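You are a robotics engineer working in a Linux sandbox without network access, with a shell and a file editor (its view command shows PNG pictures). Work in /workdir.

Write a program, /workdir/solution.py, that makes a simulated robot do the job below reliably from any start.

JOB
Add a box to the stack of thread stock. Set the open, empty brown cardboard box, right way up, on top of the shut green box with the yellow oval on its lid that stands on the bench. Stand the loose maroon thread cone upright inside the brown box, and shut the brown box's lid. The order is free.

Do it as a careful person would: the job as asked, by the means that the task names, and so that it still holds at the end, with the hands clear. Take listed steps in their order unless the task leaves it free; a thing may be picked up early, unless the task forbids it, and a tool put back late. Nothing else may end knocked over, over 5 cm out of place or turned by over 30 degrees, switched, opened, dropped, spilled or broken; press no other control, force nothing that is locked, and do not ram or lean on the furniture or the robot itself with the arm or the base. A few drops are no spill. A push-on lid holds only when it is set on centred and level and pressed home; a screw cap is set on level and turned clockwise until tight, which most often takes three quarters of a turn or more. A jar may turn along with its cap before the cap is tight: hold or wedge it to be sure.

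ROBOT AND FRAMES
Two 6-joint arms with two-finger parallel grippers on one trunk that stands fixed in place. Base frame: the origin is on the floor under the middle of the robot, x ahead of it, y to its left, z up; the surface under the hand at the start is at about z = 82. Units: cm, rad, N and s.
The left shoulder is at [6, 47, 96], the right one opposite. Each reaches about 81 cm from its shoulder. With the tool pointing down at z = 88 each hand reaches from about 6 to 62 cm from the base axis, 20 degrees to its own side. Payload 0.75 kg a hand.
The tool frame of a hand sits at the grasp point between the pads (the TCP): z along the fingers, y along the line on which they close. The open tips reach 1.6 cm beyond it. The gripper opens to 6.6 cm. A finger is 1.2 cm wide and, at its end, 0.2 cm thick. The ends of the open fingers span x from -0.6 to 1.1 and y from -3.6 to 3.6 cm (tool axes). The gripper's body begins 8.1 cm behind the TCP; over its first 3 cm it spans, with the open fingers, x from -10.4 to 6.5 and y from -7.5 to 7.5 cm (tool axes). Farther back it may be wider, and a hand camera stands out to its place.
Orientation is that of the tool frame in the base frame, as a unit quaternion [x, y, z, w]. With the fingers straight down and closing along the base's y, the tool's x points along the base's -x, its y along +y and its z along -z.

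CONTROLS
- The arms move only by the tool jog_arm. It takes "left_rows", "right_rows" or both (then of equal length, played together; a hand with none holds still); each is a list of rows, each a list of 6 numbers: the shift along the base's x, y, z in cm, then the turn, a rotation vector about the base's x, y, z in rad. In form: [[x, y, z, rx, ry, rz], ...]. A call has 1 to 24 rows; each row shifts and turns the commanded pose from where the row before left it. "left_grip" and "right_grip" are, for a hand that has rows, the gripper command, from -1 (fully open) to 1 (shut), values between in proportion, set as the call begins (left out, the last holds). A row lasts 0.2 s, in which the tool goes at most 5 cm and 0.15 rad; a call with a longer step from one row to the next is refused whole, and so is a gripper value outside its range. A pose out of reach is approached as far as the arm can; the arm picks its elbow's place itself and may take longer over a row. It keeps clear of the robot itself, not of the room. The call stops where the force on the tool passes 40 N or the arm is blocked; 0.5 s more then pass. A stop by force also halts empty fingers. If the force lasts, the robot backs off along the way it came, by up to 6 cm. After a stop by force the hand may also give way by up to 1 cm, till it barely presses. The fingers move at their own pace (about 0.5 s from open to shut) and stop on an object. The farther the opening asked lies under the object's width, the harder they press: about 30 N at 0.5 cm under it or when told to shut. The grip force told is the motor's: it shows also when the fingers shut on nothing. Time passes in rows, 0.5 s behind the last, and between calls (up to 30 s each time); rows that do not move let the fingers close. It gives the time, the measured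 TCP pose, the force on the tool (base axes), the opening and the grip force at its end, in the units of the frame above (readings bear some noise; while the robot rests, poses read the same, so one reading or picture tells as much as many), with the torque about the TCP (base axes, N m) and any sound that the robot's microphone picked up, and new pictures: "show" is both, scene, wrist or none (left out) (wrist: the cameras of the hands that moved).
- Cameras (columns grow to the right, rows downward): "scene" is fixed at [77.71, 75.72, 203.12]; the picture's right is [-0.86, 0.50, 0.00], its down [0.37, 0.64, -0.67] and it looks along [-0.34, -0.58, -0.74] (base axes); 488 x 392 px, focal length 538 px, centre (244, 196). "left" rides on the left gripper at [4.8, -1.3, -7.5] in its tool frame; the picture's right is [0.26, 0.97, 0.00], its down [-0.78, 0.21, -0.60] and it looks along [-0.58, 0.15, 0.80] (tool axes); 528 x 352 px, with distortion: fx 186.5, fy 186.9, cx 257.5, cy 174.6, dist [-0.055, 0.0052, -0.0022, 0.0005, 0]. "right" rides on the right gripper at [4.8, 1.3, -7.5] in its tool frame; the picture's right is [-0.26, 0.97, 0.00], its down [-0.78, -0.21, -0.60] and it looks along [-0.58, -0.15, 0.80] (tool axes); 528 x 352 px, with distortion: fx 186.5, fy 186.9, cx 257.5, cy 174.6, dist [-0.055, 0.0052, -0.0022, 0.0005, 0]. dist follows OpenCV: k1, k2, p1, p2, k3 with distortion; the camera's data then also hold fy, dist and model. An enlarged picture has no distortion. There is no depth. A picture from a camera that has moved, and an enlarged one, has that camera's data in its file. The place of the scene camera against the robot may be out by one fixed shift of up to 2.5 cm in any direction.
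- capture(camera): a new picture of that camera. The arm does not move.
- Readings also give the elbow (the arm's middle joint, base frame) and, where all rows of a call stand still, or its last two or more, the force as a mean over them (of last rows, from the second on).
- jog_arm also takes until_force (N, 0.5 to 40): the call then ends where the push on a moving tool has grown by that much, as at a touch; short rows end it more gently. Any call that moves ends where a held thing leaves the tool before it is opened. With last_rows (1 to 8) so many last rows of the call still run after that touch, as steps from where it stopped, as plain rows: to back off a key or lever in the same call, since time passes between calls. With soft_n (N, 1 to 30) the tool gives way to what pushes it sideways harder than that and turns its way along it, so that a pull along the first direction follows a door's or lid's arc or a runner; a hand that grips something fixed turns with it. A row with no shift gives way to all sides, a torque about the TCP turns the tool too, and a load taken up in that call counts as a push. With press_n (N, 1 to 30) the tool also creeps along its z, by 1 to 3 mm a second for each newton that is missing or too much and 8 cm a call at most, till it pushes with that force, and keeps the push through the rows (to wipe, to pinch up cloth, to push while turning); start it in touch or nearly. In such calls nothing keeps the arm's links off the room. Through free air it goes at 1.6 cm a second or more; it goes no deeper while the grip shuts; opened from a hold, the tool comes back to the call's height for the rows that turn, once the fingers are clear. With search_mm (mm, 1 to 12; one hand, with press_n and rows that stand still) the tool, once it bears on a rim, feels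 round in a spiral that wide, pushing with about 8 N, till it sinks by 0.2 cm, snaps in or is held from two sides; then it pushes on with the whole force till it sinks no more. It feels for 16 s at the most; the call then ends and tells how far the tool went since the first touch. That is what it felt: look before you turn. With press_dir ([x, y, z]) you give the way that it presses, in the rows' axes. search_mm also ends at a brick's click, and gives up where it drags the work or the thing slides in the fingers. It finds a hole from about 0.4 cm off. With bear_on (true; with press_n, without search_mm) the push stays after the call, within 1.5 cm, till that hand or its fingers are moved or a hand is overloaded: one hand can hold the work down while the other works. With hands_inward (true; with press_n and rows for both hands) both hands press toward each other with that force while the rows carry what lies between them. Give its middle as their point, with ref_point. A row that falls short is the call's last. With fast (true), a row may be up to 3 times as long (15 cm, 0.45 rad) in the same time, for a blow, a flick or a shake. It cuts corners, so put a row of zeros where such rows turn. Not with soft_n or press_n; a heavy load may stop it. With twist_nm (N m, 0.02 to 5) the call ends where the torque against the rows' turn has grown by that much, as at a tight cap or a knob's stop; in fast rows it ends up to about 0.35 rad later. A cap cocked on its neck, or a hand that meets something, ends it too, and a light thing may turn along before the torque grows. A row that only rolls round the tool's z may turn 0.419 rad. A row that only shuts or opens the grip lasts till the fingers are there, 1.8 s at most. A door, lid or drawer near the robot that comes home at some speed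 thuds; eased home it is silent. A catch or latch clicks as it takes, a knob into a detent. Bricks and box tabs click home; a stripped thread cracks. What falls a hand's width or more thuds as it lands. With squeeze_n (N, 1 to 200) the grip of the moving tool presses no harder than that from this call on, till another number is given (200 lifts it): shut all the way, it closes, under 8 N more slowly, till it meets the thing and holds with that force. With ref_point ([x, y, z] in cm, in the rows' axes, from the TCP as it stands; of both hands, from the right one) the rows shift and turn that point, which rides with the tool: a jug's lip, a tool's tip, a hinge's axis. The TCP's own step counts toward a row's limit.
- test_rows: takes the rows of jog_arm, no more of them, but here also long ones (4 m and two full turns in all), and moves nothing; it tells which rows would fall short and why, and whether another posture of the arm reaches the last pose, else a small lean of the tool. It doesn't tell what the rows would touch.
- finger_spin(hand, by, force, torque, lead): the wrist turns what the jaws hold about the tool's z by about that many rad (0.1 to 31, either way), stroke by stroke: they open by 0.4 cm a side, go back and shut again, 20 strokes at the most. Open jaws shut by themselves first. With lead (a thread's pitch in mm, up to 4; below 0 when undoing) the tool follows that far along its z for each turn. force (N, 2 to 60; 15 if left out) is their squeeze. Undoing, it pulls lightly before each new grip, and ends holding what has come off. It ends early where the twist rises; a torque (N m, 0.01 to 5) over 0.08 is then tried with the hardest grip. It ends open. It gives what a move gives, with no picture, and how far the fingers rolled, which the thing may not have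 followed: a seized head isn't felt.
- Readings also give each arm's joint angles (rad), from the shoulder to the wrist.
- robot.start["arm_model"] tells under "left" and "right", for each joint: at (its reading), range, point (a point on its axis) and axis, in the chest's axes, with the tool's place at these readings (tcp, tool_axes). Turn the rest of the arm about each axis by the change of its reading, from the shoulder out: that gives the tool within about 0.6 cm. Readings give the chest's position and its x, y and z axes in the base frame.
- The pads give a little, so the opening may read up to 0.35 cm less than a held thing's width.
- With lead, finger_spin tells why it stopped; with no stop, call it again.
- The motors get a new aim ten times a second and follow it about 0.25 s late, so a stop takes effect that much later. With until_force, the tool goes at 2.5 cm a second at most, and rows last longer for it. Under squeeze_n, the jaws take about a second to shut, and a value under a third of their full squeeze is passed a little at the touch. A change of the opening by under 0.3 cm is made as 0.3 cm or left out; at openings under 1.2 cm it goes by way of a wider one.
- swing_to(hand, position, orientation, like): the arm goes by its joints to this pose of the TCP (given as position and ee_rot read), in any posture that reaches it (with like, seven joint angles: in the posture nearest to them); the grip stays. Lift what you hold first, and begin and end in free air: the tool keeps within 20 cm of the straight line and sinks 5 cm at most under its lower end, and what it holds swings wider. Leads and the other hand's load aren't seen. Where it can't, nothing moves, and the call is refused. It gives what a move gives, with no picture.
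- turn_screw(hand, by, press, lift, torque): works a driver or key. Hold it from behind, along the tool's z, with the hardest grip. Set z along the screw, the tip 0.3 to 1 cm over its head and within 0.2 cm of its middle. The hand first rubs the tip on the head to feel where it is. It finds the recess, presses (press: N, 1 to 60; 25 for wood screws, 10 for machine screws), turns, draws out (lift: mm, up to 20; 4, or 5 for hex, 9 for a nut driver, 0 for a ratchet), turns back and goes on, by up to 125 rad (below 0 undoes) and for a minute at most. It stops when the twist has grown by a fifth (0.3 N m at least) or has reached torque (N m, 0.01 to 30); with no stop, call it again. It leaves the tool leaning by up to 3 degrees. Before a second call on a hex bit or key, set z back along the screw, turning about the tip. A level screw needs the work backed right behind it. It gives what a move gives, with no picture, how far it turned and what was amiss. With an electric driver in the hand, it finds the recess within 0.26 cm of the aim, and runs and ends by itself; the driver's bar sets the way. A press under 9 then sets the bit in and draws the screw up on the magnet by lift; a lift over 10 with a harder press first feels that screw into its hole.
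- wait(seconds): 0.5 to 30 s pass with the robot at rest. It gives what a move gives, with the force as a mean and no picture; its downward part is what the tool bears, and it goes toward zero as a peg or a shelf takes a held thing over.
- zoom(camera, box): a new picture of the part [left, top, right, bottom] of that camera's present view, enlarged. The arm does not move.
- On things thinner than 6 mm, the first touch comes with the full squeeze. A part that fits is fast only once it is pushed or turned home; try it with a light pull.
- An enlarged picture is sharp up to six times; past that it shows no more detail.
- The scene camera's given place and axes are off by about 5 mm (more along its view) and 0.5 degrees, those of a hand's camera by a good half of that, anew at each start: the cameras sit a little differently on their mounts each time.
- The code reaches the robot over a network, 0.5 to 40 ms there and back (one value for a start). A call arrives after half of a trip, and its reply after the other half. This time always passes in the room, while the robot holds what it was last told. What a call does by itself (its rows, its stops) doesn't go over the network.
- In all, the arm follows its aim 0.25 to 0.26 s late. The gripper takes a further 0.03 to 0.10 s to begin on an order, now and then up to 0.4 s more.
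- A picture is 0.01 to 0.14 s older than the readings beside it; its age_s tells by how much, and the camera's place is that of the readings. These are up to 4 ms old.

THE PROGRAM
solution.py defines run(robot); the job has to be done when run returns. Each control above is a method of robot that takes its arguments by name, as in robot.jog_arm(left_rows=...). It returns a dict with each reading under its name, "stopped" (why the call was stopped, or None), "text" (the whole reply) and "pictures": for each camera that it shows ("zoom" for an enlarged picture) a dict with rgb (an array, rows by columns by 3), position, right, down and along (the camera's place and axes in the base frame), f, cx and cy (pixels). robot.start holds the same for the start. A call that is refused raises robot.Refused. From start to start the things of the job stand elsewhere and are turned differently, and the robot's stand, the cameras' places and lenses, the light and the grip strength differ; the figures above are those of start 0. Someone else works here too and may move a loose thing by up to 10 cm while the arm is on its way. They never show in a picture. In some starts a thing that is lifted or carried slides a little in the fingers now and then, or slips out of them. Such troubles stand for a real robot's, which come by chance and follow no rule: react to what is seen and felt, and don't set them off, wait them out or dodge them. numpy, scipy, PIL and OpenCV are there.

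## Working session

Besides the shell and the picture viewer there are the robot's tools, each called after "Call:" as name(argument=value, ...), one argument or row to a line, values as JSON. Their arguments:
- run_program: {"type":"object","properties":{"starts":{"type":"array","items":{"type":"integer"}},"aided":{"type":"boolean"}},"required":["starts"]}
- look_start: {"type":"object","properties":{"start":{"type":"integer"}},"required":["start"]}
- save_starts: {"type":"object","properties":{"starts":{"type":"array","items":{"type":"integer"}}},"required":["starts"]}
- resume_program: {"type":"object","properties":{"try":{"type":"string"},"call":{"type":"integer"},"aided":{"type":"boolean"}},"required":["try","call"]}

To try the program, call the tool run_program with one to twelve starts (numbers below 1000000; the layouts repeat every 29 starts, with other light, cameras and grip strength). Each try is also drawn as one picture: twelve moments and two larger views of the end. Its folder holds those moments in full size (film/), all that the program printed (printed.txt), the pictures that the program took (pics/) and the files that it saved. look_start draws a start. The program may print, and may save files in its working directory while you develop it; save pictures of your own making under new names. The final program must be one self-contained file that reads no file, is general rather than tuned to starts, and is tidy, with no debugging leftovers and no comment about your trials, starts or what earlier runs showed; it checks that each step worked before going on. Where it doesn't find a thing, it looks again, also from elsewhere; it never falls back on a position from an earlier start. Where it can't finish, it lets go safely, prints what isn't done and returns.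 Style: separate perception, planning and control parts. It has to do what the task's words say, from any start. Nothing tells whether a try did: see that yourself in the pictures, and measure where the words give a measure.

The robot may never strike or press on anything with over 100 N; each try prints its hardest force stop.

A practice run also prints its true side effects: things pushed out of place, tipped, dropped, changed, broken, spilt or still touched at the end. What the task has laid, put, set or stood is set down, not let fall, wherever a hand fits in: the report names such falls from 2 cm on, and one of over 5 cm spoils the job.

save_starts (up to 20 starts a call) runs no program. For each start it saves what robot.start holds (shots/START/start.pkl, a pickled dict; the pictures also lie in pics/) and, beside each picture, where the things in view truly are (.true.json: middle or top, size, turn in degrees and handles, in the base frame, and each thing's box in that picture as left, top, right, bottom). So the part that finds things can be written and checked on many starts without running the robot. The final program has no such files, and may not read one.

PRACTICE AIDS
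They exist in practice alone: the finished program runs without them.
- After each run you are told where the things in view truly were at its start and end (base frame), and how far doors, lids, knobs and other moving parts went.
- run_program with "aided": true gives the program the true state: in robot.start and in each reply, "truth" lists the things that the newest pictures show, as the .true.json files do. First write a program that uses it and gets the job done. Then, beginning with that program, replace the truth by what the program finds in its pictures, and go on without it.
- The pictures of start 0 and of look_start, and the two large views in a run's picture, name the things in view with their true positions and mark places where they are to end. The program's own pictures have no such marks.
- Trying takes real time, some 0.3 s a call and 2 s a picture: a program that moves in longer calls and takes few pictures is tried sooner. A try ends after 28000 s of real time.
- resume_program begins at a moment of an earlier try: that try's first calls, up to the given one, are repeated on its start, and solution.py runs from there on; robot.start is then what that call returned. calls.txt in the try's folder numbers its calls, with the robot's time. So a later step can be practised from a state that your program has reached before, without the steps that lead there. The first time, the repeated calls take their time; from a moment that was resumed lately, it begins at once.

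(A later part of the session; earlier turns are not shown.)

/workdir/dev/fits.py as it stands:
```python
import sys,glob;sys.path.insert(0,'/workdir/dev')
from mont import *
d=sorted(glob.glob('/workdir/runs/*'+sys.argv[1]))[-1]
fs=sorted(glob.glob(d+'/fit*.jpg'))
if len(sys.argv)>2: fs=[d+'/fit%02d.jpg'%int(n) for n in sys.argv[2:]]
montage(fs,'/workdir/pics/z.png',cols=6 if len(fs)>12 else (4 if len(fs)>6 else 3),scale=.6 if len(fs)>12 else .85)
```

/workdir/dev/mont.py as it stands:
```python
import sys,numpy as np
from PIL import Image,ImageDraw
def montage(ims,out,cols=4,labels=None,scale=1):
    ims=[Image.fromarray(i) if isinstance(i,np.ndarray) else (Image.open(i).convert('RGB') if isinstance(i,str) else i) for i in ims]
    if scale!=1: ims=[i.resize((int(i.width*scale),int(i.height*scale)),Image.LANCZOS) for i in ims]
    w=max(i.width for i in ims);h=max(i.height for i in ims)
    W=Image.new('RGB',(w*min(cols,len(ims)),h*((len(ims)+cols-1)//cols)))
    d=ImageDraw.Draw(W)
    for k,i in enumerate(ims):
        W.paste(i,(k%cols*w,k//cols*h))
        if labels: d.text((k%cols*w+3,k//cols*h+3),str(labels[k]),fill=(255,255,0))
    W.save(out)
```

```bash
cd /workdir; for d in $(ls -d runs/011*); do echo == $d; head -70 $d/trace.txt | cut -c1-150; done
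```

```text
== runs/011_start14
  0   0 survey
  3   7   fit01 G scene 0.67/249 [43.7  3.7 94.5] y-91 t0.3 d [-4.3 -1.3  0.7] G* [45.   5.  93.8] y-90.0 t
  4   7   fit02 G scene 0.70/249 [43.7  3.7 94.6] y-91 t0.5 d [0. 0. 0.] G* [45.   5.  93.8] y-90.0 t
  5   7   fit03 B scene 0.71/202 [ 47.5 -18.9  87.4] y-157 t0.6 d [-1.3  5.3  0.5] B* [ 48.8 -17.5  86.8] y-157.0 t0
  6   7   fit04 B scene 0.71/202 [ 47.4 -18.9  87.3] y-157 t0.8 d [-0.   0.  -0.1] B* [ 48.8 -17.5  86.8] y-157.0 t0
  6   7 take_cone
  7  12   grip left -1.00 -> 6.59 0.1
  9  14   fit05 C wrist 0.64/77 [44.3 35.5 86.4] y0 t3.9 d [0.9 9.8 0.1] C* [43.1 36.3 86.4] y-16.0 t0
  9  14   fit06 G wrist 0.74/104 [46.   3.6 94.8] y-90 t3.2 d [ 2.4 -0.8  1. ] G* [45.   5.  87.7] y-90.0 t0
 12  18   fit07 C wrist 0.71/74 [43.8 36.6 86.3] y-0 t2.9 d [-0.6  1.3 -0.1] C* [43.1 36.3 86.4] y-16.0 t0
 17  22   fit08 C wrist 0.73/74 [43.7 36.3 86.8] y0 t3.6 d [-0.  -0.3  0.4] C* [43.1 36.3 86.4] y-16.0 t0
 21  25   fit09 C wrist 0.66/74 [43.5 36.2 86.8] y0 t3.3 d [-0.2 -0.   0.5] C* [43.1 36.3 86.4] y-16.0 t0
 24  29   grip left 1.00 -> 3.51 15.8
 27  31   fit10 C wrist 0.67/60 [43.4 36.  89.4] y-16 t3.9 d [ 0.1 -0.1 -0. ] C* [43.  36.2 88.9] y-16.0 t0
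 27  31   check_cone grip point [-0.   0.2  6.9] lean 14
 30  34   fit11 B scene 0.70/202 [ 49.  -18.4  86.8] y-157 t0.6 d [ 0.1 -0.  -0.1] B* [ 48.8 -17.5  86.8] y-157.0 t0
 31  34   fit12 G scene 0.71/239 [45.2  4.3 93.9] y-91 t0.3 d [ 0.  -0.   0.1] G* [45.   5.  87.7] y-90.0 t0
 31  34   refresh lid 110 off [22.6  4.   0. ] yaw -67
 31  34 take_box
 32  36   grip right -1.00 -> 6.59 0.1
 34  39   fit13 B wrist 0.68/168 [ 49.1 -15.9  87.1] y-154 t0.8 d [0.3 2.6 0.3] B* [ 48.8 -17.5  86.8] y-157.0 t0
 38  44   grip right -0.27 -> 4.2 0.0
 39  44   fit14 B wrist 0.51/97 [ 49.7 -16.2  86.8] y-158 t2.5 d [ 0.9 -0.2 -0.2] B* [ 48.8 -17.5  86.8] y-157.0 t0
 47  53   grip right 1.00 -> 0.19 33.0
 47  53 put_box
 53  62   fit15 B scene 0.67/156 [ 43.3   1.7 102.3] y-93 t4.9 d [ 0.2 -3.2 -0.2] B* [ 43.    2.  102.7] y-93.0 t4
 53  62   fit16 G scene 0.75/178 [45.2  4.3 93.9] y-91 t0.3 d [0.  0.  0.1] G* [45.   5.  87.7] y-90.0 t0
 56  65   fit17 B scene 0.70/164 [ 42.9   4.3 101.9] y-90 t1.8 d [-0.  -0.4  0. ] B* [ 42.5   5.  102.1] y-90.0 t1
 56  65   fit18 G scene 0.76/194 [45.2  4.4 93.8] y-91 t0.3 d [-0.   0.1 -0. ] G* [45.   5.  87.7] y-90.0 t0
 66  74   set_down True at -0.2 stretch 52.3 lean 47 F[12.5 20.3  7. ]
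 68  76   grip right -0.27 -> 4.2 0.0
 76  86   fit19 B scene 0.68/193 [42.8  4.4 98.6] y-91 t0.2 d [-0.  -0.  -0.1] B* [42.4  5.1 98.6] y-90.0 t0
 77  86   fit20 G scene 0.78/176 [45.2  4.3 93.9] y-91 t0.3 d [ 0.  -0.1  0.1] G* [45.   5.  87.7] y-90.0 t0
 77  86   refresh lid 108 off [ 0.  -2.4 11.8] yaw -0
 77  86 put_cone
 78  86   fit21 C wrist 0.65/61 [40.9 35.2 99.1] y-19 t1.1 d [-0.3  0.   0.2] C* [40.5 35.4 98.7] y-19.0 t4
 78  86   check_cone grip point [0.3 0.2 6.7] lean 13
 84  98   fit22 B wrist 0.48/107 [41.9  4.9 98.7] y-89 t1.5 d [-0.9  0.7  0.1] B* [42.4  5.1 98.6] y-90.0 t0
 87 101   fit23 C wrist 0.63/61 [ 37.9   2.9 110.1] y-58 t13.8 d [ 0.2 -0.2 -0.2] C* [ 38.2   3.7 109.7] y-58.0 t13
 87 101   check_cone grip point [0.  0.  6.9] lean 13
 88 101   fit24 B wrist 0.43/83 [42.2  4.6 98.7] y-85 t4.1 d [ 0.3  0.3 -0.1] B* [42.4  5.1 98.6] y-90.0 t0
102 114   set_down True at 0.2 stretch 55.5 lean 15 F[ 14.3 -16.1  19.1]
104 116   grip left -0.33 -> 4.43 0.0
111 121   fit25 C wrist 0.54/74 [37.4  2.  98.9] y-0 t4.3 d [-0.1 -0.6  0.2] C* [37.8  3.6 98.5] y-55.0 t0
115 126   fit26 B scene 0.69/199 [42.9  4.  98.8] y-91 t0.4 d [0.8 0.4 0.2] B* [42.5  5.  98.6] y-90.0 t0
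116 126   fit27 G scene 0.78/176 [45.2  4.3 93.8] y-90 t0.3 d [ 0.  0. -0.] G* [45.   4.9 87.7] y-90.0 t0
116 126   refresh lid 108 off [ 0.4 -2.4 11.8] yaw -0
116 126 shut_lid
117 130   grip left 1.00 -> 0.0 25.4
139 153   SOUND ['heard: thud']
140 154   set_down True at 0.5 stretch 51.0 lean 53 F[ 6.4 -4.4 13.5]
144 161   fit28 B scene 0.61/126 [42.9  3.9 99.1] y-91 t0.2 d [ 0.1 -0.1  0.5] B* [42.5  5.  98.6] y-90.0 t0
145 161   fit29 G scene 0.78/176 [45.2  4.3 93.7] y-90 t0.3 d [-0.   0.  -0.1] G* [45.   4.9 93.8] y-90.0 t
145 161   refresh lid 0 off [ 0.5 -2.3 11.8] yaw -0
145 161 END cpu 16
== runs/011_start2
  0   0 survey
  3   6   fit01 G scene 0.67/249 [48.4  5.5 94.8] y-90 t0.4 d [0.4 0.5 1. ] G* [50.   5.  93.8] y-90.0 t
  4   6   fit02 G scene 0.78/249 [48.4  5.6 94.8] y-90 t0.5 d [-0.  0. -0.] G* [50.   5.  93.8] y-90.0 t
  5   6   fit03 B scene 0.53/198 [ 60.  -26.3  88.2] y127 t0.1 d [ 6.6 -3.8  1.3] B* [ 61.5 -27.1  86.8] y127.0 t0
  6   6   fit04 B scene 0.38/199 [51.5  4.9 86.7] y-93 t0.4 d [ -1.9 -28.6  -0.1] B* [ 61.5 -27.1  86.8] y127.0 t0
  7   6   fit05 B scene 0.65/198 [ 60.  -26.1  88.3] y127 t0.1 d [0.  0.2 0.2] B* [ 61.5 -27.1  86.8] y127.0 t0
  7   6 take_cone
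  8  14   grip left -1.00 -> 6.59 0.0
 10  16   fit06 C wrist 0.69/77 [41.5 21.1 86.2] y0 t2.1 d [-6.7 -6.3 -0.2] C* [41.3 20.1 86.4] y101.0 t0
 10  16   fit07 G wrist 0.75/110 [49.7  5.7 92.7] y-92 t0.5 d [ 1.2  0.3 -1.1] G* [50.   5.  87.7] y-90.0 t0
 12  19   fit08 C wrist 0.69/62 [42.  20.6 86.3] y-0 t2.0 d [ 0.5 -0.5 -0. ] C* [41.3 20.1 86.4] y101.0 t0
 15  21   fit09 C wrist 0.68/74 [41.8 20.5 86.6] y0 t2.7 d [-0.1 -0.1  0.2] C* [41.3 20.1 86.4] y101.0 t0
 19  24   fit10 C wrist 0.63/74 [41.9 20.4 86.4] y0 t3.0 d [ 0.1 -0.1  0. ] C* [41.3 20.1 86.4] y101.0 t0
 22  28   grip left 1.00 -> 3.53 16.5
 25  30   fit11 C wrist 0.61/61 [41.9 20.3 88.6] y-36 t2.1 d [ 0.2 -0.1 -0.2] C* [41.2 20.1 88.8] y102.0 t1
 25  30   check_cone grip point [-0.2 -0.   7.1] lean 23
 28  35   fit12 B scene 0.62/198 [ 61.1 -26.1  87. ] y127 t0.1 d [-0.  -0.1  0.2] B* [ 61.5 -27.1  86.8] y127.0 t0
 29  35   fit13 G scene 0.79/249 [49.5  5.8 93.7] y-90 t0.3 d [ 0.   0.1 -0.1] G* [50.   5.  87.7] y-90.0 t0
 29  35   refresh lid 108 off [31.8 11.5  0. ] yaw 36
 29  35 take_box
 30  37   grip right -1.00 -> 6.59 0.0
 32  40   fit14 B wrist 0.58/155 [ 61.6 -26.2  88.2] y127 t7.5 d [ 1.2 -0.2  1.4] B* [ 61.5 -27.1  86.8] y127.0 t0
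 35  45   grip right -0.27 -> 4.21 0.0
 36  45   fit15 B wrist 0.46/77 [ 61.2 -27.2  86.9] y132 t2.5 d [ 1.7 -1.7  0. ] B* [ 61.5 -27.1  86.8] y127.0 t0
 44  52   grip right 1.00 -> 0.18 32.9
 44  52 put_box
 58  65   set_down True at -0.4 stretch 41.0 lean 26 F[-0.4 -1.1 16.5]
 60  67   grip right -0.27 -> 4.18 0.1
 66  75   fit16 B scene 0.58/201 [ 50.6 -21.7  87.3] y159 t0.9 d [0.8 1.3 0.4] B* [ 50.8 -22.9  86.8] y159.0 t0
 67  75   fit17 G scene 0.78/249 [49.5  5.7 93.7] y-90 t0.3 d [ 0.  -0.  -0.1] G* [50.   5.  87.7] y-90.0 t0
 67  75   refresh lid 110 off [27.4  1.   0. ] yaw 69
 67  75 take_box
 68  77   grip right -1.00 -> 6.59 0.1
 71  82   fit18 B wrist 0.63/165 [ 48.1 -21.   85.6] y161 t11.1 d [-3.3  1.  -1.2] B* [ 50.8 -22.9  86.8] y159.0 t0
 74  86   grip right -0.27 -> 4.18 0.0
 75  86   fit19 B wrist 0.55/66 [ 51.2 -22.1  88.2] y152 t15.3 d [-1.3  0.5  1.6] B* [ 50.8 -22.9  86.8] y159.0 t0
 81  92   grip right -0.27 -> 4.18 0.1
 82  92   fit20 B wrist 0.48/79 [ 53.6 -24.   86.5] y163 t10.1 d [ 1.2 -1.3 -1.7] B* [ 50.8 -22.9  86.8] y159.0 t0
 88  97   grip right -0.27 -> 4.18 0.1
 89  97   fit21 B wrist 0.58/80 [ 52.  -23.2  86.9] y158 t3.6 d [ 0.3 -0.1 -0.2] B* [ 50.8 -22.9  86.8] y159.0 t0
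 97 105   grip right 1.00 -> 0.18 33.3
 97 105 put_box
105 119   fit22 B scene 0.60/172 [ 45.6   6.1 101. ] y-92 t9.0 d [-2.3  0.2 -1.5] B* [ 46.4   4.9 100.9] y-90.0 t6
105 119   fit23 G scene 0.72/186 [49.5  5.7 93.7] y-90 t0.2 d [ 0.   0.  -0.1] G* [50.   5.  87.7] y-90.0 t0
111 125   set_down True at 1.3 stretch 50.6 lean 62 F[9.4 9.1 1.7]
113 127   grip right -0.27 -> 4.18 0.0
121 138   fit24 B scene 0.51/180 [47.4  5.5 98. ] y-88 t0.7 d [ 0.2  0.2 -0.6] B* [47.9  4.5 98.6] y-87.0 t0
122 138   fit25 G scene 0.75/175 [49.5  5.7 93.6] y-90 t0.1 d [-0.  -0.  -0.2] G* [50.   5.  87.7] y-90.0 t0
122 138   refresh lid 112 off [ 0.2 -2.  11.8] yaw 2
122 138 put_cone
123 138   fit26 C wrist 0.62/61 [45.  36.3 99.4] y-15 t1.8 d [0.  0.1 0.4] C* [44.1 36.2 99.7] y123.0 t3
123 138   check_cone grip point [-0.1 -0.2  6.7] lean 23
128 148   fit27 B wrist 0.50/122 [48.9  4.8 98.7] y-88 t3.8 d [ 1.5 -0.3  0. ] B* [47.9  4.5 98.6] y-87.0 t0
131 151   fit28 C wrist 0.50/63 [ 48.    1.  109.6] y-57 t19.1 d [ 0.  -0.1 -0.4] C* [ 47.3   1.4 109.8] y80.0 t17
131 151   check_cone grip point [-0.2 -0.2  7.2] lean 24
132 151   fit29 B wrist 0.51/67 [49.   3.8 97.8] y-85 t3.1 d [ 0.2  0.2 -0.6] B* [47.9  4.5 98.6] y-87.0 t0
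146 164   set_down True at 0.5 stretch 57.0 lean 30 F[ 15.8 -16.4  16.4]
148 166   grip left -0.33 -> 4.39 0.1
155 172   fit30 C wrist 0.63/58 [47.6  0.1 98.7] y-0 t5.3 d [-0.3 -0.6  0.5] C* [47.2  0.8 98.5] y85.0 t0
159 177   fit31 B scene 0.53/194 [47.1  4.  97.5] y-87 t0.6 d [-1.8  0.9 -0.2] B* [47.8  3.5 98.6] y-86.0 t0
160 177   fit32 G scene 0.76/178 [49.5  5.7 93.6] y-90 t0.2 d [ 0.  -0.  -0.2] G* [50.   5.  87.7] y-90.0 t0
160 177   refresh lid 112 off [ 1.7 -2.4 11.8] yaw 3
160 177 shut_lid
161 180   grip left 1.00 -> 0.0 21.2
189 208   set_down False at -2.3 stretch 50.7 lean 60 F[ 1.7 -1.   5.7]
195 217   fit33 B scene 0.49/126 [ 53.2  13.7 101.6] y-91 t0.5 d [6.1 9.8 2.9] B* [ 48.5 -14.7  88. ] y96.0 t90
196 217   fit34 G scene 0.49/93 [49.8  3.6 94.2] y-92 t0.6 d [ 0.2 -2.   0.4] G* [50.   5.  93.8] y-90.0 t
196 217   refresh lid 0 off [-10.2   3.2  11.8] yaw 2
196 217 END cpu 22
```

```bash
cd /workdir; python dev/fits.py 011_start2 15 18 19 20 21 22 24 27 29 31 33 34; sed -n '/^16[0-9] /,/^19[0-9] /p' runs/011_start2/jogs.txt | cut -c1-75 | head -34
```

```text
161 left 1 [ 31.9  -1.4 113.8] [  5.4 -16.3   6.8] 0.0 [1.157, 0.25, 0.0, 1
162 left 8 [ 25.   17.7 116.1] [ 5.4 -9.2  6.3] 0.0 [0.862, -0.49, 0.0, 1.9
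163 left 1 [ 25.   17.9 114. ] [ 3.6 -6.5  7. ] 0.0 [0.852, -0.496, 0.0, 1.
164 left 8 [ 44.6  21.5 112.3] [-13.6   1.6  -5.3] 0.0 [0.246, 0.094, 0.0, 
165 left 1 [ 45.1  21.1 112. ] [-13.6   5.5  -5. ] 0.0 [0.255, 0.117, 0.0, 
166 left 2 [ 45.2  19.7 111.5] [-12.6   4.8  -4.4] 0.0 [0.288, 0.134, 0.0, 
167 left 2 [ 45.3  18.1 111. ] [-13.    6.2  -4.6] 0.0 [0.328, 0.159, 0.0, 
168 left 2 [ 45.5  17.  111.9] [-11.4   5.4  -3.1] 0.0 [0.353, 0.171, 0.0, 
169 left 2 [ 45.4  15.6 112.7] [-13.6   7.4  -5.5] 0.0 [0.386, 0.18, 0.0, 1
170 left 2 [ 45.5  14.3 113.5] [-15.    7.5  -7.9] 0.0 [0.412, 0.208, 0.0, 
171 left 2 [ 45.6  12.9 113.7] [-14.9   7.9  -5.6] 0.0 [0.438, 0.232, 0.0, 
172 left 2 [ 45.6  11.4 114. ] [-14.5   8.3  -6.9] 0.0 [0.473, 0.262, 0.0, 
173 left 2 [ 45.8   9.9 113.8] [-14.9   9.1  -6.2] 0.0 [0.501, 0.291, 0.0, 
174 left 2 [ 45.9   8.5 113.3] [-14.7   9.7  -7.1] 0.0 [0.527, 0.314, 0.0, 
175 left 2 [ 46.   7. 113.] [-15.7  10.   -8.3] 0.0 [0.553, 0.351, 0.0, 1.1
176 left 2 [ 45.9   5.7 112.2] [-14.8  11.3  -7.1] 0.0 [0.579, 0.379, 0.0, 
177 left 2 [ 46.    4.7 111.2] [-15.2  12.4  -6.3] 0.0 [0.595, 0.405, 0.0, 
178 left 2 [ 46.2   3.6 110.4] [-2.6  2.3  2.6] 0.0 [0.611, 0.426, 0.0, 1.1
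179 left 2 [ 46.2   2.8 109.1] [-0.1  0.7  4.3] 0.0 [0.627, 0.443, 0.0, 1.1
180 left 2 [ 46.2   2.2 107.5] [ 1.7 -0.6  5.7] 0.0 [0.635, 0.463, 0.0, 1.1
181 left 2 [ 46.2   2.  106.5] [ 3.9 -1.   6.5] 0.0 [0.641, 0.463, 0.0, 1.1
182 left 1 [ 46.1   1.9 106.2] [ 2.4 -1.3  6.1] 0.0 [0.641, 0.466, 0.0, 1.1
183 left 1 [ 46.1   2.  105.6] [ 1.9 -0.8  6.3] 0.0 [0.641, 0.466, 0.0, 1.1
184 left 1 [ 46.1   2.  105.1] [ 2.5 -0.2  6.4] 0.0 [0.641, 0.468, 0.0, 1.2
185 left 1 [ 46.1   2.  104.6] [ 1.8 -1.3  6.4] 0.0 [0.641, 0.471, 0.0, 1.2
186 left 1 [ 46.1   2.  104.1] [ 2.1 -1.3  5.6] 0.0 [0.639, 0.471, 0.0, 1.2
187 left 1 [ 46.1   2.  103.7] [ 1.4 -0.7  5.6] 0.0 [0.639, 0.475, 0.0, 1.2
188 left 1 [ 46.    2.  103.1] [ 0.8 -1.6  5.9] 0.0 [0.639, 0.475, 0.0, 1.2
189 left 1 [ 46.1   2.  102.6] [ 1.7 -1.   5.7] 0.0 [0.639, 0.482, 0.0, 1.2
190 left 4 [ 46.    2.  103.5] [-8.   4.8 -5.9] 0.0 [0.641, 0.482, 0.0, 1.2
```

View /workdir/pics/z.png

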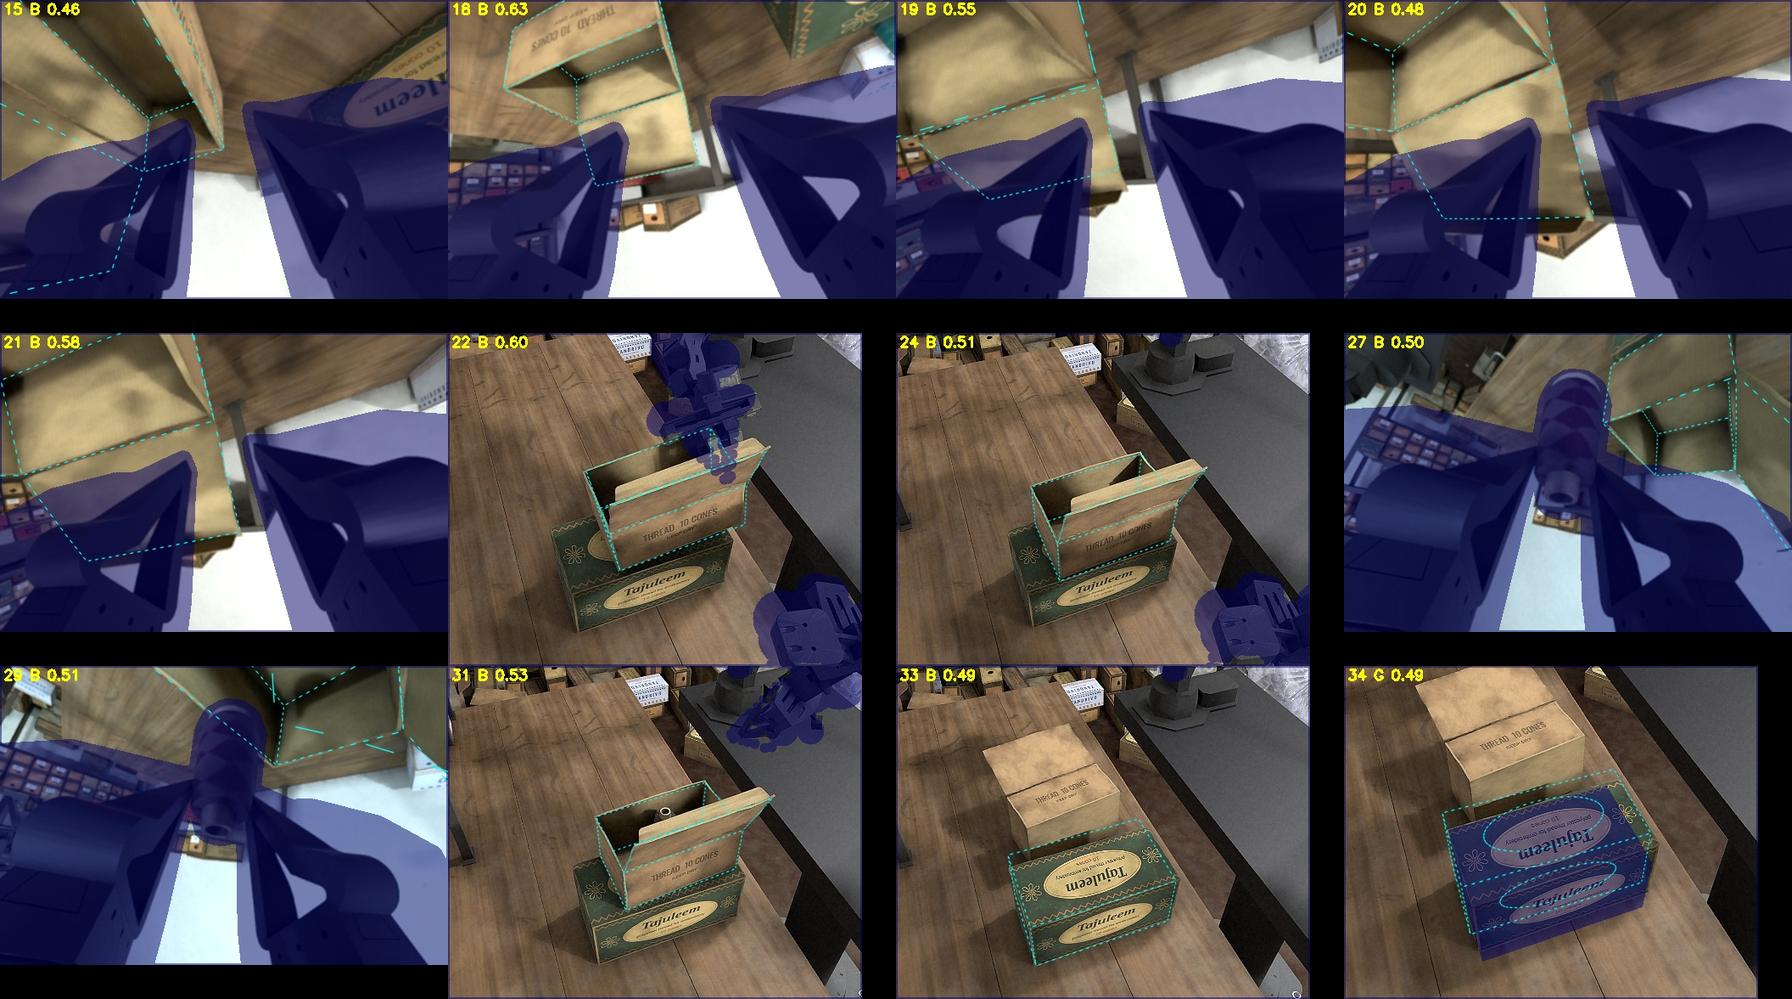

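```bash
cd /workdir; wc -l src/*.py dev/*.py; cat src/a_head.py src/b_perception.py
```

```text
  116 src/a_head.py
  318 src/b_perception.py
   81 src/bb_eyes.py
  356 src/c_planning.py
  119 src/d_control.py
  368 src/e_job.py
   38 dev/basic.py
    5 dev/build.py
   47 dev/feas.py
   13 dev/feas2.py
   31 dev/feas3.py
    6 dev/fits.py
   22 dev/g1.py
   12 dev/mont.py
   47 dev/proto.py
   27 dev/pv.py
    7 dev/show.py
   14 dev/t1.py
   22 dev/t2.py
   17 dev/t3.py
   24 dev/t4.py
   19 dev/t5.py
   72 dev/trace.py
   26 dev/x1.py
 1807 total
"""Stack the open brown box on the green box, stand the maroon cone in it and shut its lid.

Parts: geometry, perception, planning, control, and the job that ties them together.
Lengths are in cm, angles in degrees unless a name says otherwise.
"""
import itertools
from collections import namedtuple

import cv2
import numpy as np
from scipy.ndimage import maximum_filter
from scipy.spatial.transform import Rotation

# ======================================================================================
# Geometry
# ======================================================================================

UP = np.array([0.0, 0.0, 1.0])
BENCH_Z = 82.0

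# The frame of a thing lies in the middle of its underside. The brown box has its x toward
# the front, away from the hinge; both boxes are long in y.
BROWN = np.array([6.0, 10.0, 9.7])      # half width, half length, height
GREEN = np.array([6.25, 13.0, 11.8])
WALL = 0.4
HINGE = np.array([-6.0, 0.0, 9.8])
LID_LENGTH = 12.0
LID_OPEN = 110.0
CONE_HEIGHT = 8.7
CONE_PROFILE = np.array([[0.0, 2.15], [0.6, 2.25], [6.9, 1.7], [7.3, 0.9], [8.7, 0.85]])  # z, radius

# Cuts through a finger, in the tool frame: z, least and greatest x, outer y beyond the pad.
FINGER = np.array([[1.6, -0.3, 0.8, 0.2], [0.0, -0.7, 1.3, 0.8], [-1.3, -1.1, 1.7, 1.3],
                   [-2.6, -1.5, 2.2, 1.9], [-4.0, -2.0, 3.2, 2.4], [-5.3, -2.3, 3.4, 2.7],
                   [-6.6, -2.3, 2.8, 2.8], [-8.0, -1.7, 2.5, 2.8]])
FULL_OPEN = 6.6


def about(axis, degrees):
    return Rotation.from_euler(axis, degrees, degrees=True).as_matrix()


def from_rotvec(vector):
    return Rotation.from_rotvec(vector).as_matrix()


def to_rotvec(matrix):
    return Rotation.from_matrix(matrix).as_rotvec()


def norm(vectors):
    return np.linalg.norm(vectors, axis=-1)


def unit(vectors):
    return vectors / np.maximum(norm(vectors), 1e-9)[..., None]


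def wrap(degrees, period=360.0):
    return (degrees + period / 2) % period - period / 2


def heading(vector):
    return float(np.degrees(np.arctan2(vector[1], vector[0])))


def turn_between(a, b):
    """The smallest rotation that takes direction a to direction b."""
    axis = np.cross(a, b)
    return from_rotvec(unit(axis) * np.arctan2(norm(axis), a @ b))


class Pose:
    """A place p and a rotation R."""

    def __init__(self, p, R=np.eye(3)):
        self.p, self.R = np.array(p, float), R

    def __call__(self, points):
        return np.asarray(points, float) @ self.R.T + self.p

    def __matmul__(self, other):
        return Pose(self(other.p), self.R @ other.R)

    def inverse(self):
        return Pose(-self.R.T @ self.p, self.R.T)

    def shifted(self, shift):
        return Pose(self.p + shift, self.R)

    def raised(self, height):
        return self.shifted(height * UP)

    def turned(self, R, pivot):
        return Pose(pivot + R @ (self.p - pivot), R @ self.R)

    def levelled(self, z=None):
        return standing(self.p[0], self.p[1], self.p[2] if z is None else z, self.yaw)

    @property
    def yaw(self):
        return heading(turn_between(self.R[:, 2], UP) @ self.R[:, 0])

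    @property
    def tilt(self):
        return float(np.degrees(np.arccos(np.clip(self.R[2, 2], -1, 1))))


def standing(x, y, z, yaw=0.0):
    return Pose([x, y, z], about('z', yaw))


def lid_frame(angle):
    """The lid in the brown box's frame, with x from the hinge to the free edge."""
    return Pose(HINGE, about('y', -angle))


# ======================================================================================
# Perception
# ======================================================================================

Fit = namedtuple('Fit', 'pose score seen')


def sample(image, uv):
    """Bilinear samples of an image at pixel places of any shape."""
    flat = uv.reshape(-1, 2).astype(np.float32)
    count = len(flat)
    flat = np.resize(flat, (-(-count // 1024), 1024, 2))
    values = cv2.remap(image, flat, None, cv2.INTER_LINEAR, borderMode=cv2.BORDER_CONSTANT)
    return values.reshape((-1,) + image.shape[2:])[:count].reshape(uv.shape[:-1] + image.shape[2:])


def circle(count):
    angles = np.linspace(0, 2 * np.pi, count + 1)
    return np.stack([np.cos(angles), np.sin(angles), 0 * angles], 1)


class View:
    """A picture, its camera, and the part of it that the robot does not hide."""

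    def __init__(self, picture, correction=Pose([0, 0, 0])):
        self.rgb = np.asarray(picture['rgb'])
        self.origin = correction(picture['position'])
        self.axes = unit(np.array([picture[key] for key in ('right', 'down', 'along')], float))
        self.axes = self.axes @ correction.R.T
        self.focal = np.array([picture['f'], picture.get('fy', picture['f'])], float)
        self.centre = np.array([picture['cx'], picture['cy']], float) - 0.5
        self.dist = picture.get('dist')
        self.size = np.array(self.rgb.shape[1::-1])
        self.free = np.zeros(self.rgb.shape[:2], np.float32)
        self.free[2:-2, 2:-2] = 1
        log = np.log(cv2.GaussianBlur(self.rgb.astype(np.float32), (0, 0), 0.7) + 12)
        self.light = log.mean(2)
        self.red = log[..., 0] - log[..., 1]
        self.yellow = log[..., 1] - log[..., 2]
        self.fields = {}

    def project(self, points):
        local = (points - self.origin) @ self.axes.T
        depth = np.maximum(local[..., 2], 0.35 * norm(local) + 1e-6)
        x, y = local[..., 0] / depth, local[..., 1] / depth
        if self.dist is not None:
            k1, k2, p1, p2, k3 = self.dist
            r2 = x * x + y * y
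            gain = 1 + r2 * (k1 + r2 * (k2 + r2 * k3))
            x, y = (x * gain + 2 * p1 * x * y + p2 * (r2 + 2 * x * x),
                    y * gain + p1 * (r2 + 2 * y * y) + 2 * p2 * x * y)
        return np.stack([x, y], -1) * self.focal + self.centre

    def scale(self, point):
        """Pixels per cm at a point."""
        return self.focal[0] / max(norm(point - self.origin), 1.0)

    def typical(self, image):
        return np.median(image[self.free > 0]) if self.free.any() else np.median(image)

    def hide(self, points, margin=4):
        """Leave out the part of the picture that the hull of these points covers."""
        hull = cv2.convexHull(np.round(self.project(points)).astype(np.int32))
        cv2.fillConvexPoly(self.free, hull, 0)
        cv2.polylines(self.free, [hull], True, 0, 2 * margin + 1)

    def hide_balls(self, centres, radii):
        for centre, uv, radius in zip(centres, self.project(centres), radii):
            cv2.circle(self.free, (int(uv[0]), int(uv[1])), int(radius * self.scale(centre)), 0, -1)

    def edges(self, blur):
        """Edge direction (as a doubled angle) times a saturating strength, for each pixel."""
        blur = round(2 * max(blur, 0.5)) / 2
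        if blur not in self.fields:
            if 'sharp' not in self.fields:
                image = np.dstack([self.light, 3 * self.red, 2 * self.yellow])
                gx, gy = (cv2.Scharr(cv2.GaussianBlur(image, (0, 0), 0.6), -1, dx, 1 - dx) / 32
                          for dx in (1, 0))
                tensor = cv2.GaussianBlur(np.dstack([(gx * gx - gy * gy).sum(2), 2 * (gx * gy).sum(2),
                                                     (gx * gx + gy * gy).sum(2)]), (0, 0), 0.8)
                floor = 5 * self.typical(tensor[..., 2]) + 1e-5
                self.fields['sharp'] = tensor[..., :2] / (tensor[..., 2:] + floor)
            field = self.fields['sharp'] * self.free[..., None]
            self.fields[blur] = cv2.GaussianBlur(field, (0, 0), blur) if blur > 0.5 else field
        return self.fields[blur]


class Shape:
    """Edges of a thing as short strokes, and the flat panels that can hide them."""

    slack = 0.25    # how far real edges stray from the model's
    doubt = 20      # strokes counted as missed, so that a few lucky ones do not make a fit

    def __init__(self):
        self.points, self.tangents, self.panels = np.zeros((0, 3)), np.zeros((0, 3)), []

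    def add_curve(self, points):
        self.points = np.vstack([self.points, (points[1:] + points[:-1]) / 2])
        self.tangents = np.vstack([self.tangents, unit(np.diff(points, axis=0))])

    def add_lines(self, corners):
        for a, b in zip(corners[:-1], corners[1:]):
            self.add_curve(np.linspace(a, b, int(np.ceil(norm(np.subtract(b, a)))) + 1))

    def add_panel(self, corner, side_a, side_b):
        sides = np.array([side_a, side_b, unit(np.cross(side_a, side_b))], float)
        self.panels.append((np.array(corner, float), np.linalg.inv(sides)))

    def add_walls(self, half_x, half_y, height):
        ring = np.array([[1, 1, 0], [-1, 1, 0], [-1, -1, 0], [1, -1, 0], [1, 1, 0]]) * [half_x, half_y, 0]
        self.add_lines(ring)
        self.add_lines(ring + height * UP)
        for a, b in zip(ring[:-1], ring[1:]):
            self.add_lines([a, a + height * UP])
            self.add_panel(a, b - a, height * UP)

    def visible(self, points, eye):
        """Which of these points are seen from the eye; both are in the thing's frame."""
        clear = np.ones(len(points), bool)
        for corner, to_panel in self.panels:
            a, b = (points - corner) @ to_panel, (eye - corner) @ to_panel
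            crossing = (a[:, 2] * b[2] < 0) & (np.abs(a[:, 2]) > 0.05)
            hit = a + (b - a) * (a[:, 2] / (a[:, 2] - b[2] + 1e-12))[:, None]
            clear &= ~(crossing & (np.abs(hit[:, :2] - 0.5) < 0.5).all(1))
        return clear

    def strokes(self, eye):
        keep = self.visible(self.points, eye)
        return self.points[keep], self.tangents[keep]


def brown_shape(lid):
    shape = Shape()
    x, y, z = BROWN + [-0.05, -0.05, 0.1]
    shape.add_walls(x, y, z)
    corners = lid_frame(lid)([[0, -y, 0], [LID_LENGTH, -y, 0], [LID_LENGTH, y, 0], [0, y, 0]])
    clear_of_rim = 0.6 / (LID_LENGTH * np.sin(np.radians(np.clip(lid, 0.1, 90))))
    if clear_of_rim < 1:
        ends = corners[[0, 3]] + clear_of_rim * (corners[[1, 2]] - corners[[0, 3]])
        shape.add_lines([ends[0], corners[1], corners[2], ends[1]])
    shape.add_panel(corners[0], corners[1] - corners[0], corners[3] - corners[0])
    return shape


def green_shape():
    shape = Shape()
    x, y, z = GREEN
    shape.add_walls(x, y, z)
    shape.add_panel([-x, -y, z], [2 * x, 0, 0], [0, 2 * y, 0])
    shape.add_curve(circle(48) * [4.05, 8.55, 0] + z * UP)
    for side in (-x, x):
        shape.add_curve(circle(48)[:, ::-1] * [0, 8.4, 3.7] + [side, 0, 5.8])
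    return shape


class ConeShape:
    """The cone's outline and rims, which depend on where it is seen from."""

    slack = 0.08
    doubt = 10

    def strokes(self, eye):
        shape = Shape()
        ring = circle(20) @ about('z', heading(eye)).T
        far = np.hypot(eye[0], eye[1])
        (z0, r0), (z1, r1), (z2, r2), (z3, r3), (z4, r4) = CONE_PROFILE
        slope = (r1 - r2) / (z2 - z1)
        limb = np.degrees(np.arccos(np.clip((r1 - slope * (eye[2] - z1)) / max(far, 1e-6), -1, 1)))
        for angle in (limb, -limb):
            out = about('z', heading(eye) + angle)[:, 0]
            shape.add_curve(np.linspace(r1 * out + z1 * UP, r2 * out + z2 * UP, 13))
        near = int(np.clip(limb / 18, 2, 8))
        near_arc = np.vstack([ring[-near - 1:-1], ring[:near + 1]])
        far_arc = ring[near + 1:-near - 1]
        shape.add_curve(near_arc * r0 + z0 * UP)
        shape.add_curve(near_arc * r1 + z1 * UP)
        shape.add_curve(far_arc * r2 + z2 * UP)
        shape.add_curve(near_arc[::2] * r3 + z3 * UP)
        shape.add_curve(ring * (r4 - 0.1) + z4 * UP)
        return shape.points, shape.tangents


def cone_hull():
    return np.vstack([circle(12) * radius + z * UP for z, radius in CONE_PROFILE])


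def hide_fingers(view, tool, opening):
    for side in (-1, 1):
        cuts = np.array([[[x, side * (opening / 2 + y), z] for x in (x0, x1) for y in (0, y1)]
                         for z, x0, x1, y1 in FINGER])
        for pair in zip(cuts[:-1], cuts[1:]):
            view.hide(tool(np.vstack(pair)), 7)


def stroke_pixels(view, points, tangents):
    """Where strokes lie in the picture, and their normals there."""
    uv = view.project(points)
    along = unit(view.project(points + 0.1 * tangents) - uv)
    return uv, along[..., ::-1] * [-1, 1]


def edge_response(field, uv, normals):
    value = sample(field, uv)
    nx, ny = normals[..., 0], normals[..., 1]
    return value[..., 0] * (nx * nx - ny * ny) + value[..., 1] * 2 * nx * ny


def grid(centre, radius, step):
    ticks = np.arange(-radius, radius + step / 2, step)
    return centre + np.stack(np.meshgrid(ticks, ticks, [0.0], indexing='ij'), -1)[:, :, 0]


def best_peaks(scores, count, width=3):
    peaks = np.argwhere(scores == maximum_filter(scores, width, mode='nearest'))
    return peaks[np.argsort(-scores[tuple(peaks.T)])[:count]]


def grid_search(view, shape, guess, radius, turns, count):
    """The most promising poses that the guess can be slid and turned to on its level."""
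    step = max(radius / 20, 2.5 * shape.slack, 0.4)
    centre = guess.p
    places = grid(centre, radius, step)[:, :, None]
    rotations = [about('z', turn) @ guess.R for turn in turns]
    field = view.edges(0.6 * step * view.scale(centre))
    scores = []
    for R in rotations:
        points, tangents = shape.strokes((view.origin - centre) @ R)
        uv, normals = stroke_pixels(view, places + points[::2] @ R.T, tangents[::2] @ R.T)
        scores.append(edge_response(field, uv, normals).sum(-1) / np.sqrt(uv.shape[-2]))
    return [Pose(places[i, j, 0], rotations[k]) for k, i, j in best_peaks(np.array(scores), count)]


def refine(view, shape, pose, anchor, spread):
    """Pull a pose onto the picture's edges. It stays near the anchor pose as far as
    spread (three lengths, three angles) says."""
    field = view.edges(0)
    stiffness = np.r_[spread[:3], np.radians(spread[3:])] ** -2.0
    scale = view.scale(pose.p)
    noise = 1.0 + 2 * shape.slack * scale
    for width in np.geomspace(max(6 * shape.slack * scale, 2.0), max(0.8 * shape.slack * scale, 1.2), 14):
        points, tangents = shape.strokes(pose.inverse()(view.origin))
        points = pose(points)
        uv, normals = stroke_pixels(view, points, tangents @ pose.R.T)
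        offsets = np.linspace(-2.5, 2.5, 31) * width
        profile = edge_response(field, uv[:, None] + offsets[:, None] * normals[:, None], normals[:, None])
        weight = np.maximum(profile, 0) ** 3 * np.exp(-0.5 * (offsets / width) ** 2)
        pull = (weight * offsets).sum(1) / (weight.sum(1) + 1e-9)
        trust = weight.max(1) / (weight.max(1) + 0.1) / (noise ** 2 + 0.1 * width ** 2)
        moves = [np.broadcast_to(axis, points.shape) for axis in np.eye(3)]
        moves += [np.cross(axis, points - pose.p) for axis in np.eye(3)]
        slope = np.stack([((view.project(points + 0.01 * move) - uv) * normals).sum(1) / 0.01
                          for move in moves], 1)
        away = np.r_[pose.p - anchor.p, to_rotvec(pose.R @ anchor.R.T)]
        step = np.linalg.solve(slope.T * trust @ slope + np.diag(stiffness),
                               slope.T @ (trust * pull) - stiffness * away)
        pose = Pose(pose.p + step[:3], from_rotvec(step[3:]) @ pose.R)
    return judge(view, shape, pose)


def judge(view, shape, pose):
    """How well the edges in view bear a pose out, and how many cm of edge are in view."""
    points, tangents = shape.strokes(pose.inverse()(view.origin))
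    uv, normals = stroke_pixels(view, pose(points), tangents @ pose.R.T)
    free = sample(view.free, uv) > 0.9
    offsets = np.linspace(-1, 1, 5) * max(shape.slack * view.scale(pose.p), 1.0)
    profile = edge_response(view.edges(0), uv[:, None] + offsets[:, None] * normals[:, None],
                            normals[:, None])
    return Fit(pose, float(profile.max(1)[free].sum() / (free.sum() + shape.doubt)), int(free.sum()))


def maroon_contrast(view, places, R):
    """How much more maroon than its surroundings a cone's body would be, at each place."""
    maroon = np.minimum(view.red - view.yellow, 2 * view.red + 0.1)
    maroon = np.maximum(maroon - view.typical(maroon), 0)
    layers = np.dstack([maroon * view.free, view.free])
    axis = places[..., None, :] + np.linspace(1.5, 6, 7)[:, None] * R[:, 2]
    across = unit(np.cross(R[:, 2], view.origin - axis))
    front = np.cross(across, R[:, 2])

    def mean(offsets, forward):
        total = sum(sample(layers, view.project(axis + offset * across + forward * front)).mean(-2)
                    for offset in offsets) / len(offsets)
        return total[..., 0] / np.maximum(total[..., 1], 0.5)

    return mean((-1.2, -0.6, 0.0, 0.6, 1.2), 1.3) - mean((-3.8, -3.0, 3.0, 3.8), 0.0)


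def locate(view, shape, guess, spread, radius, turn, count=8):
    """The best fit of a shape within a radius and a turn of the guess."""
    turns = np.arange(-turn, turn + 1, 6)
    seeds = [guess] + grid_search(view, shape, guess, radius, turns, count)
    return max((refine(view, shape, seed, seed, spread) for seed in seeds), key=lambda fit: fit.score)


def lid_angle(view, pose):
    """The brown box's lid angle that the most edges bear out."""
    def support(angle):
        fit = judge(view, brown_shape(angle), pose)
        return fit.score * (fit.seen + Shape.doubt) - 0.4 * fit.seen
    return float(max(range(0, 131, 2), key=support))


def locate_cone(view, guess, spread, radius, turns=(0,)):
    """The best fit of the cone, by outline and colour, near a standing or lying guess."""
    places = grid(guess.p, radius, 0.6)
    rotations = [about('z', turn) @ guess.R for turn in turns]
    contrast = np.array([maroon_contrast(view, places, R) for R in rotations])
    best = Fit(guess, 0.0, 0)
    for k, i, j in best_peaks(contrast, 2 + len(turns) // 4, (3, 7, 7)):
        if contrast[k, i, j] < 0.08:
            break
        seed = Pose(places[i, j], rotations[k])
        fit = locate(view, ConeShape(), seed, spread, 2.4, 0 if len(turns) == 1 else 12, 4)
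        colour = min(maroon_contrast(view, fit.pose.p, fit.pose.R) / 0.2, 1.0)
        if fit.score * colour > best.score:
            best = fit._replace(score=float(fit.score * colour))
    return best
```

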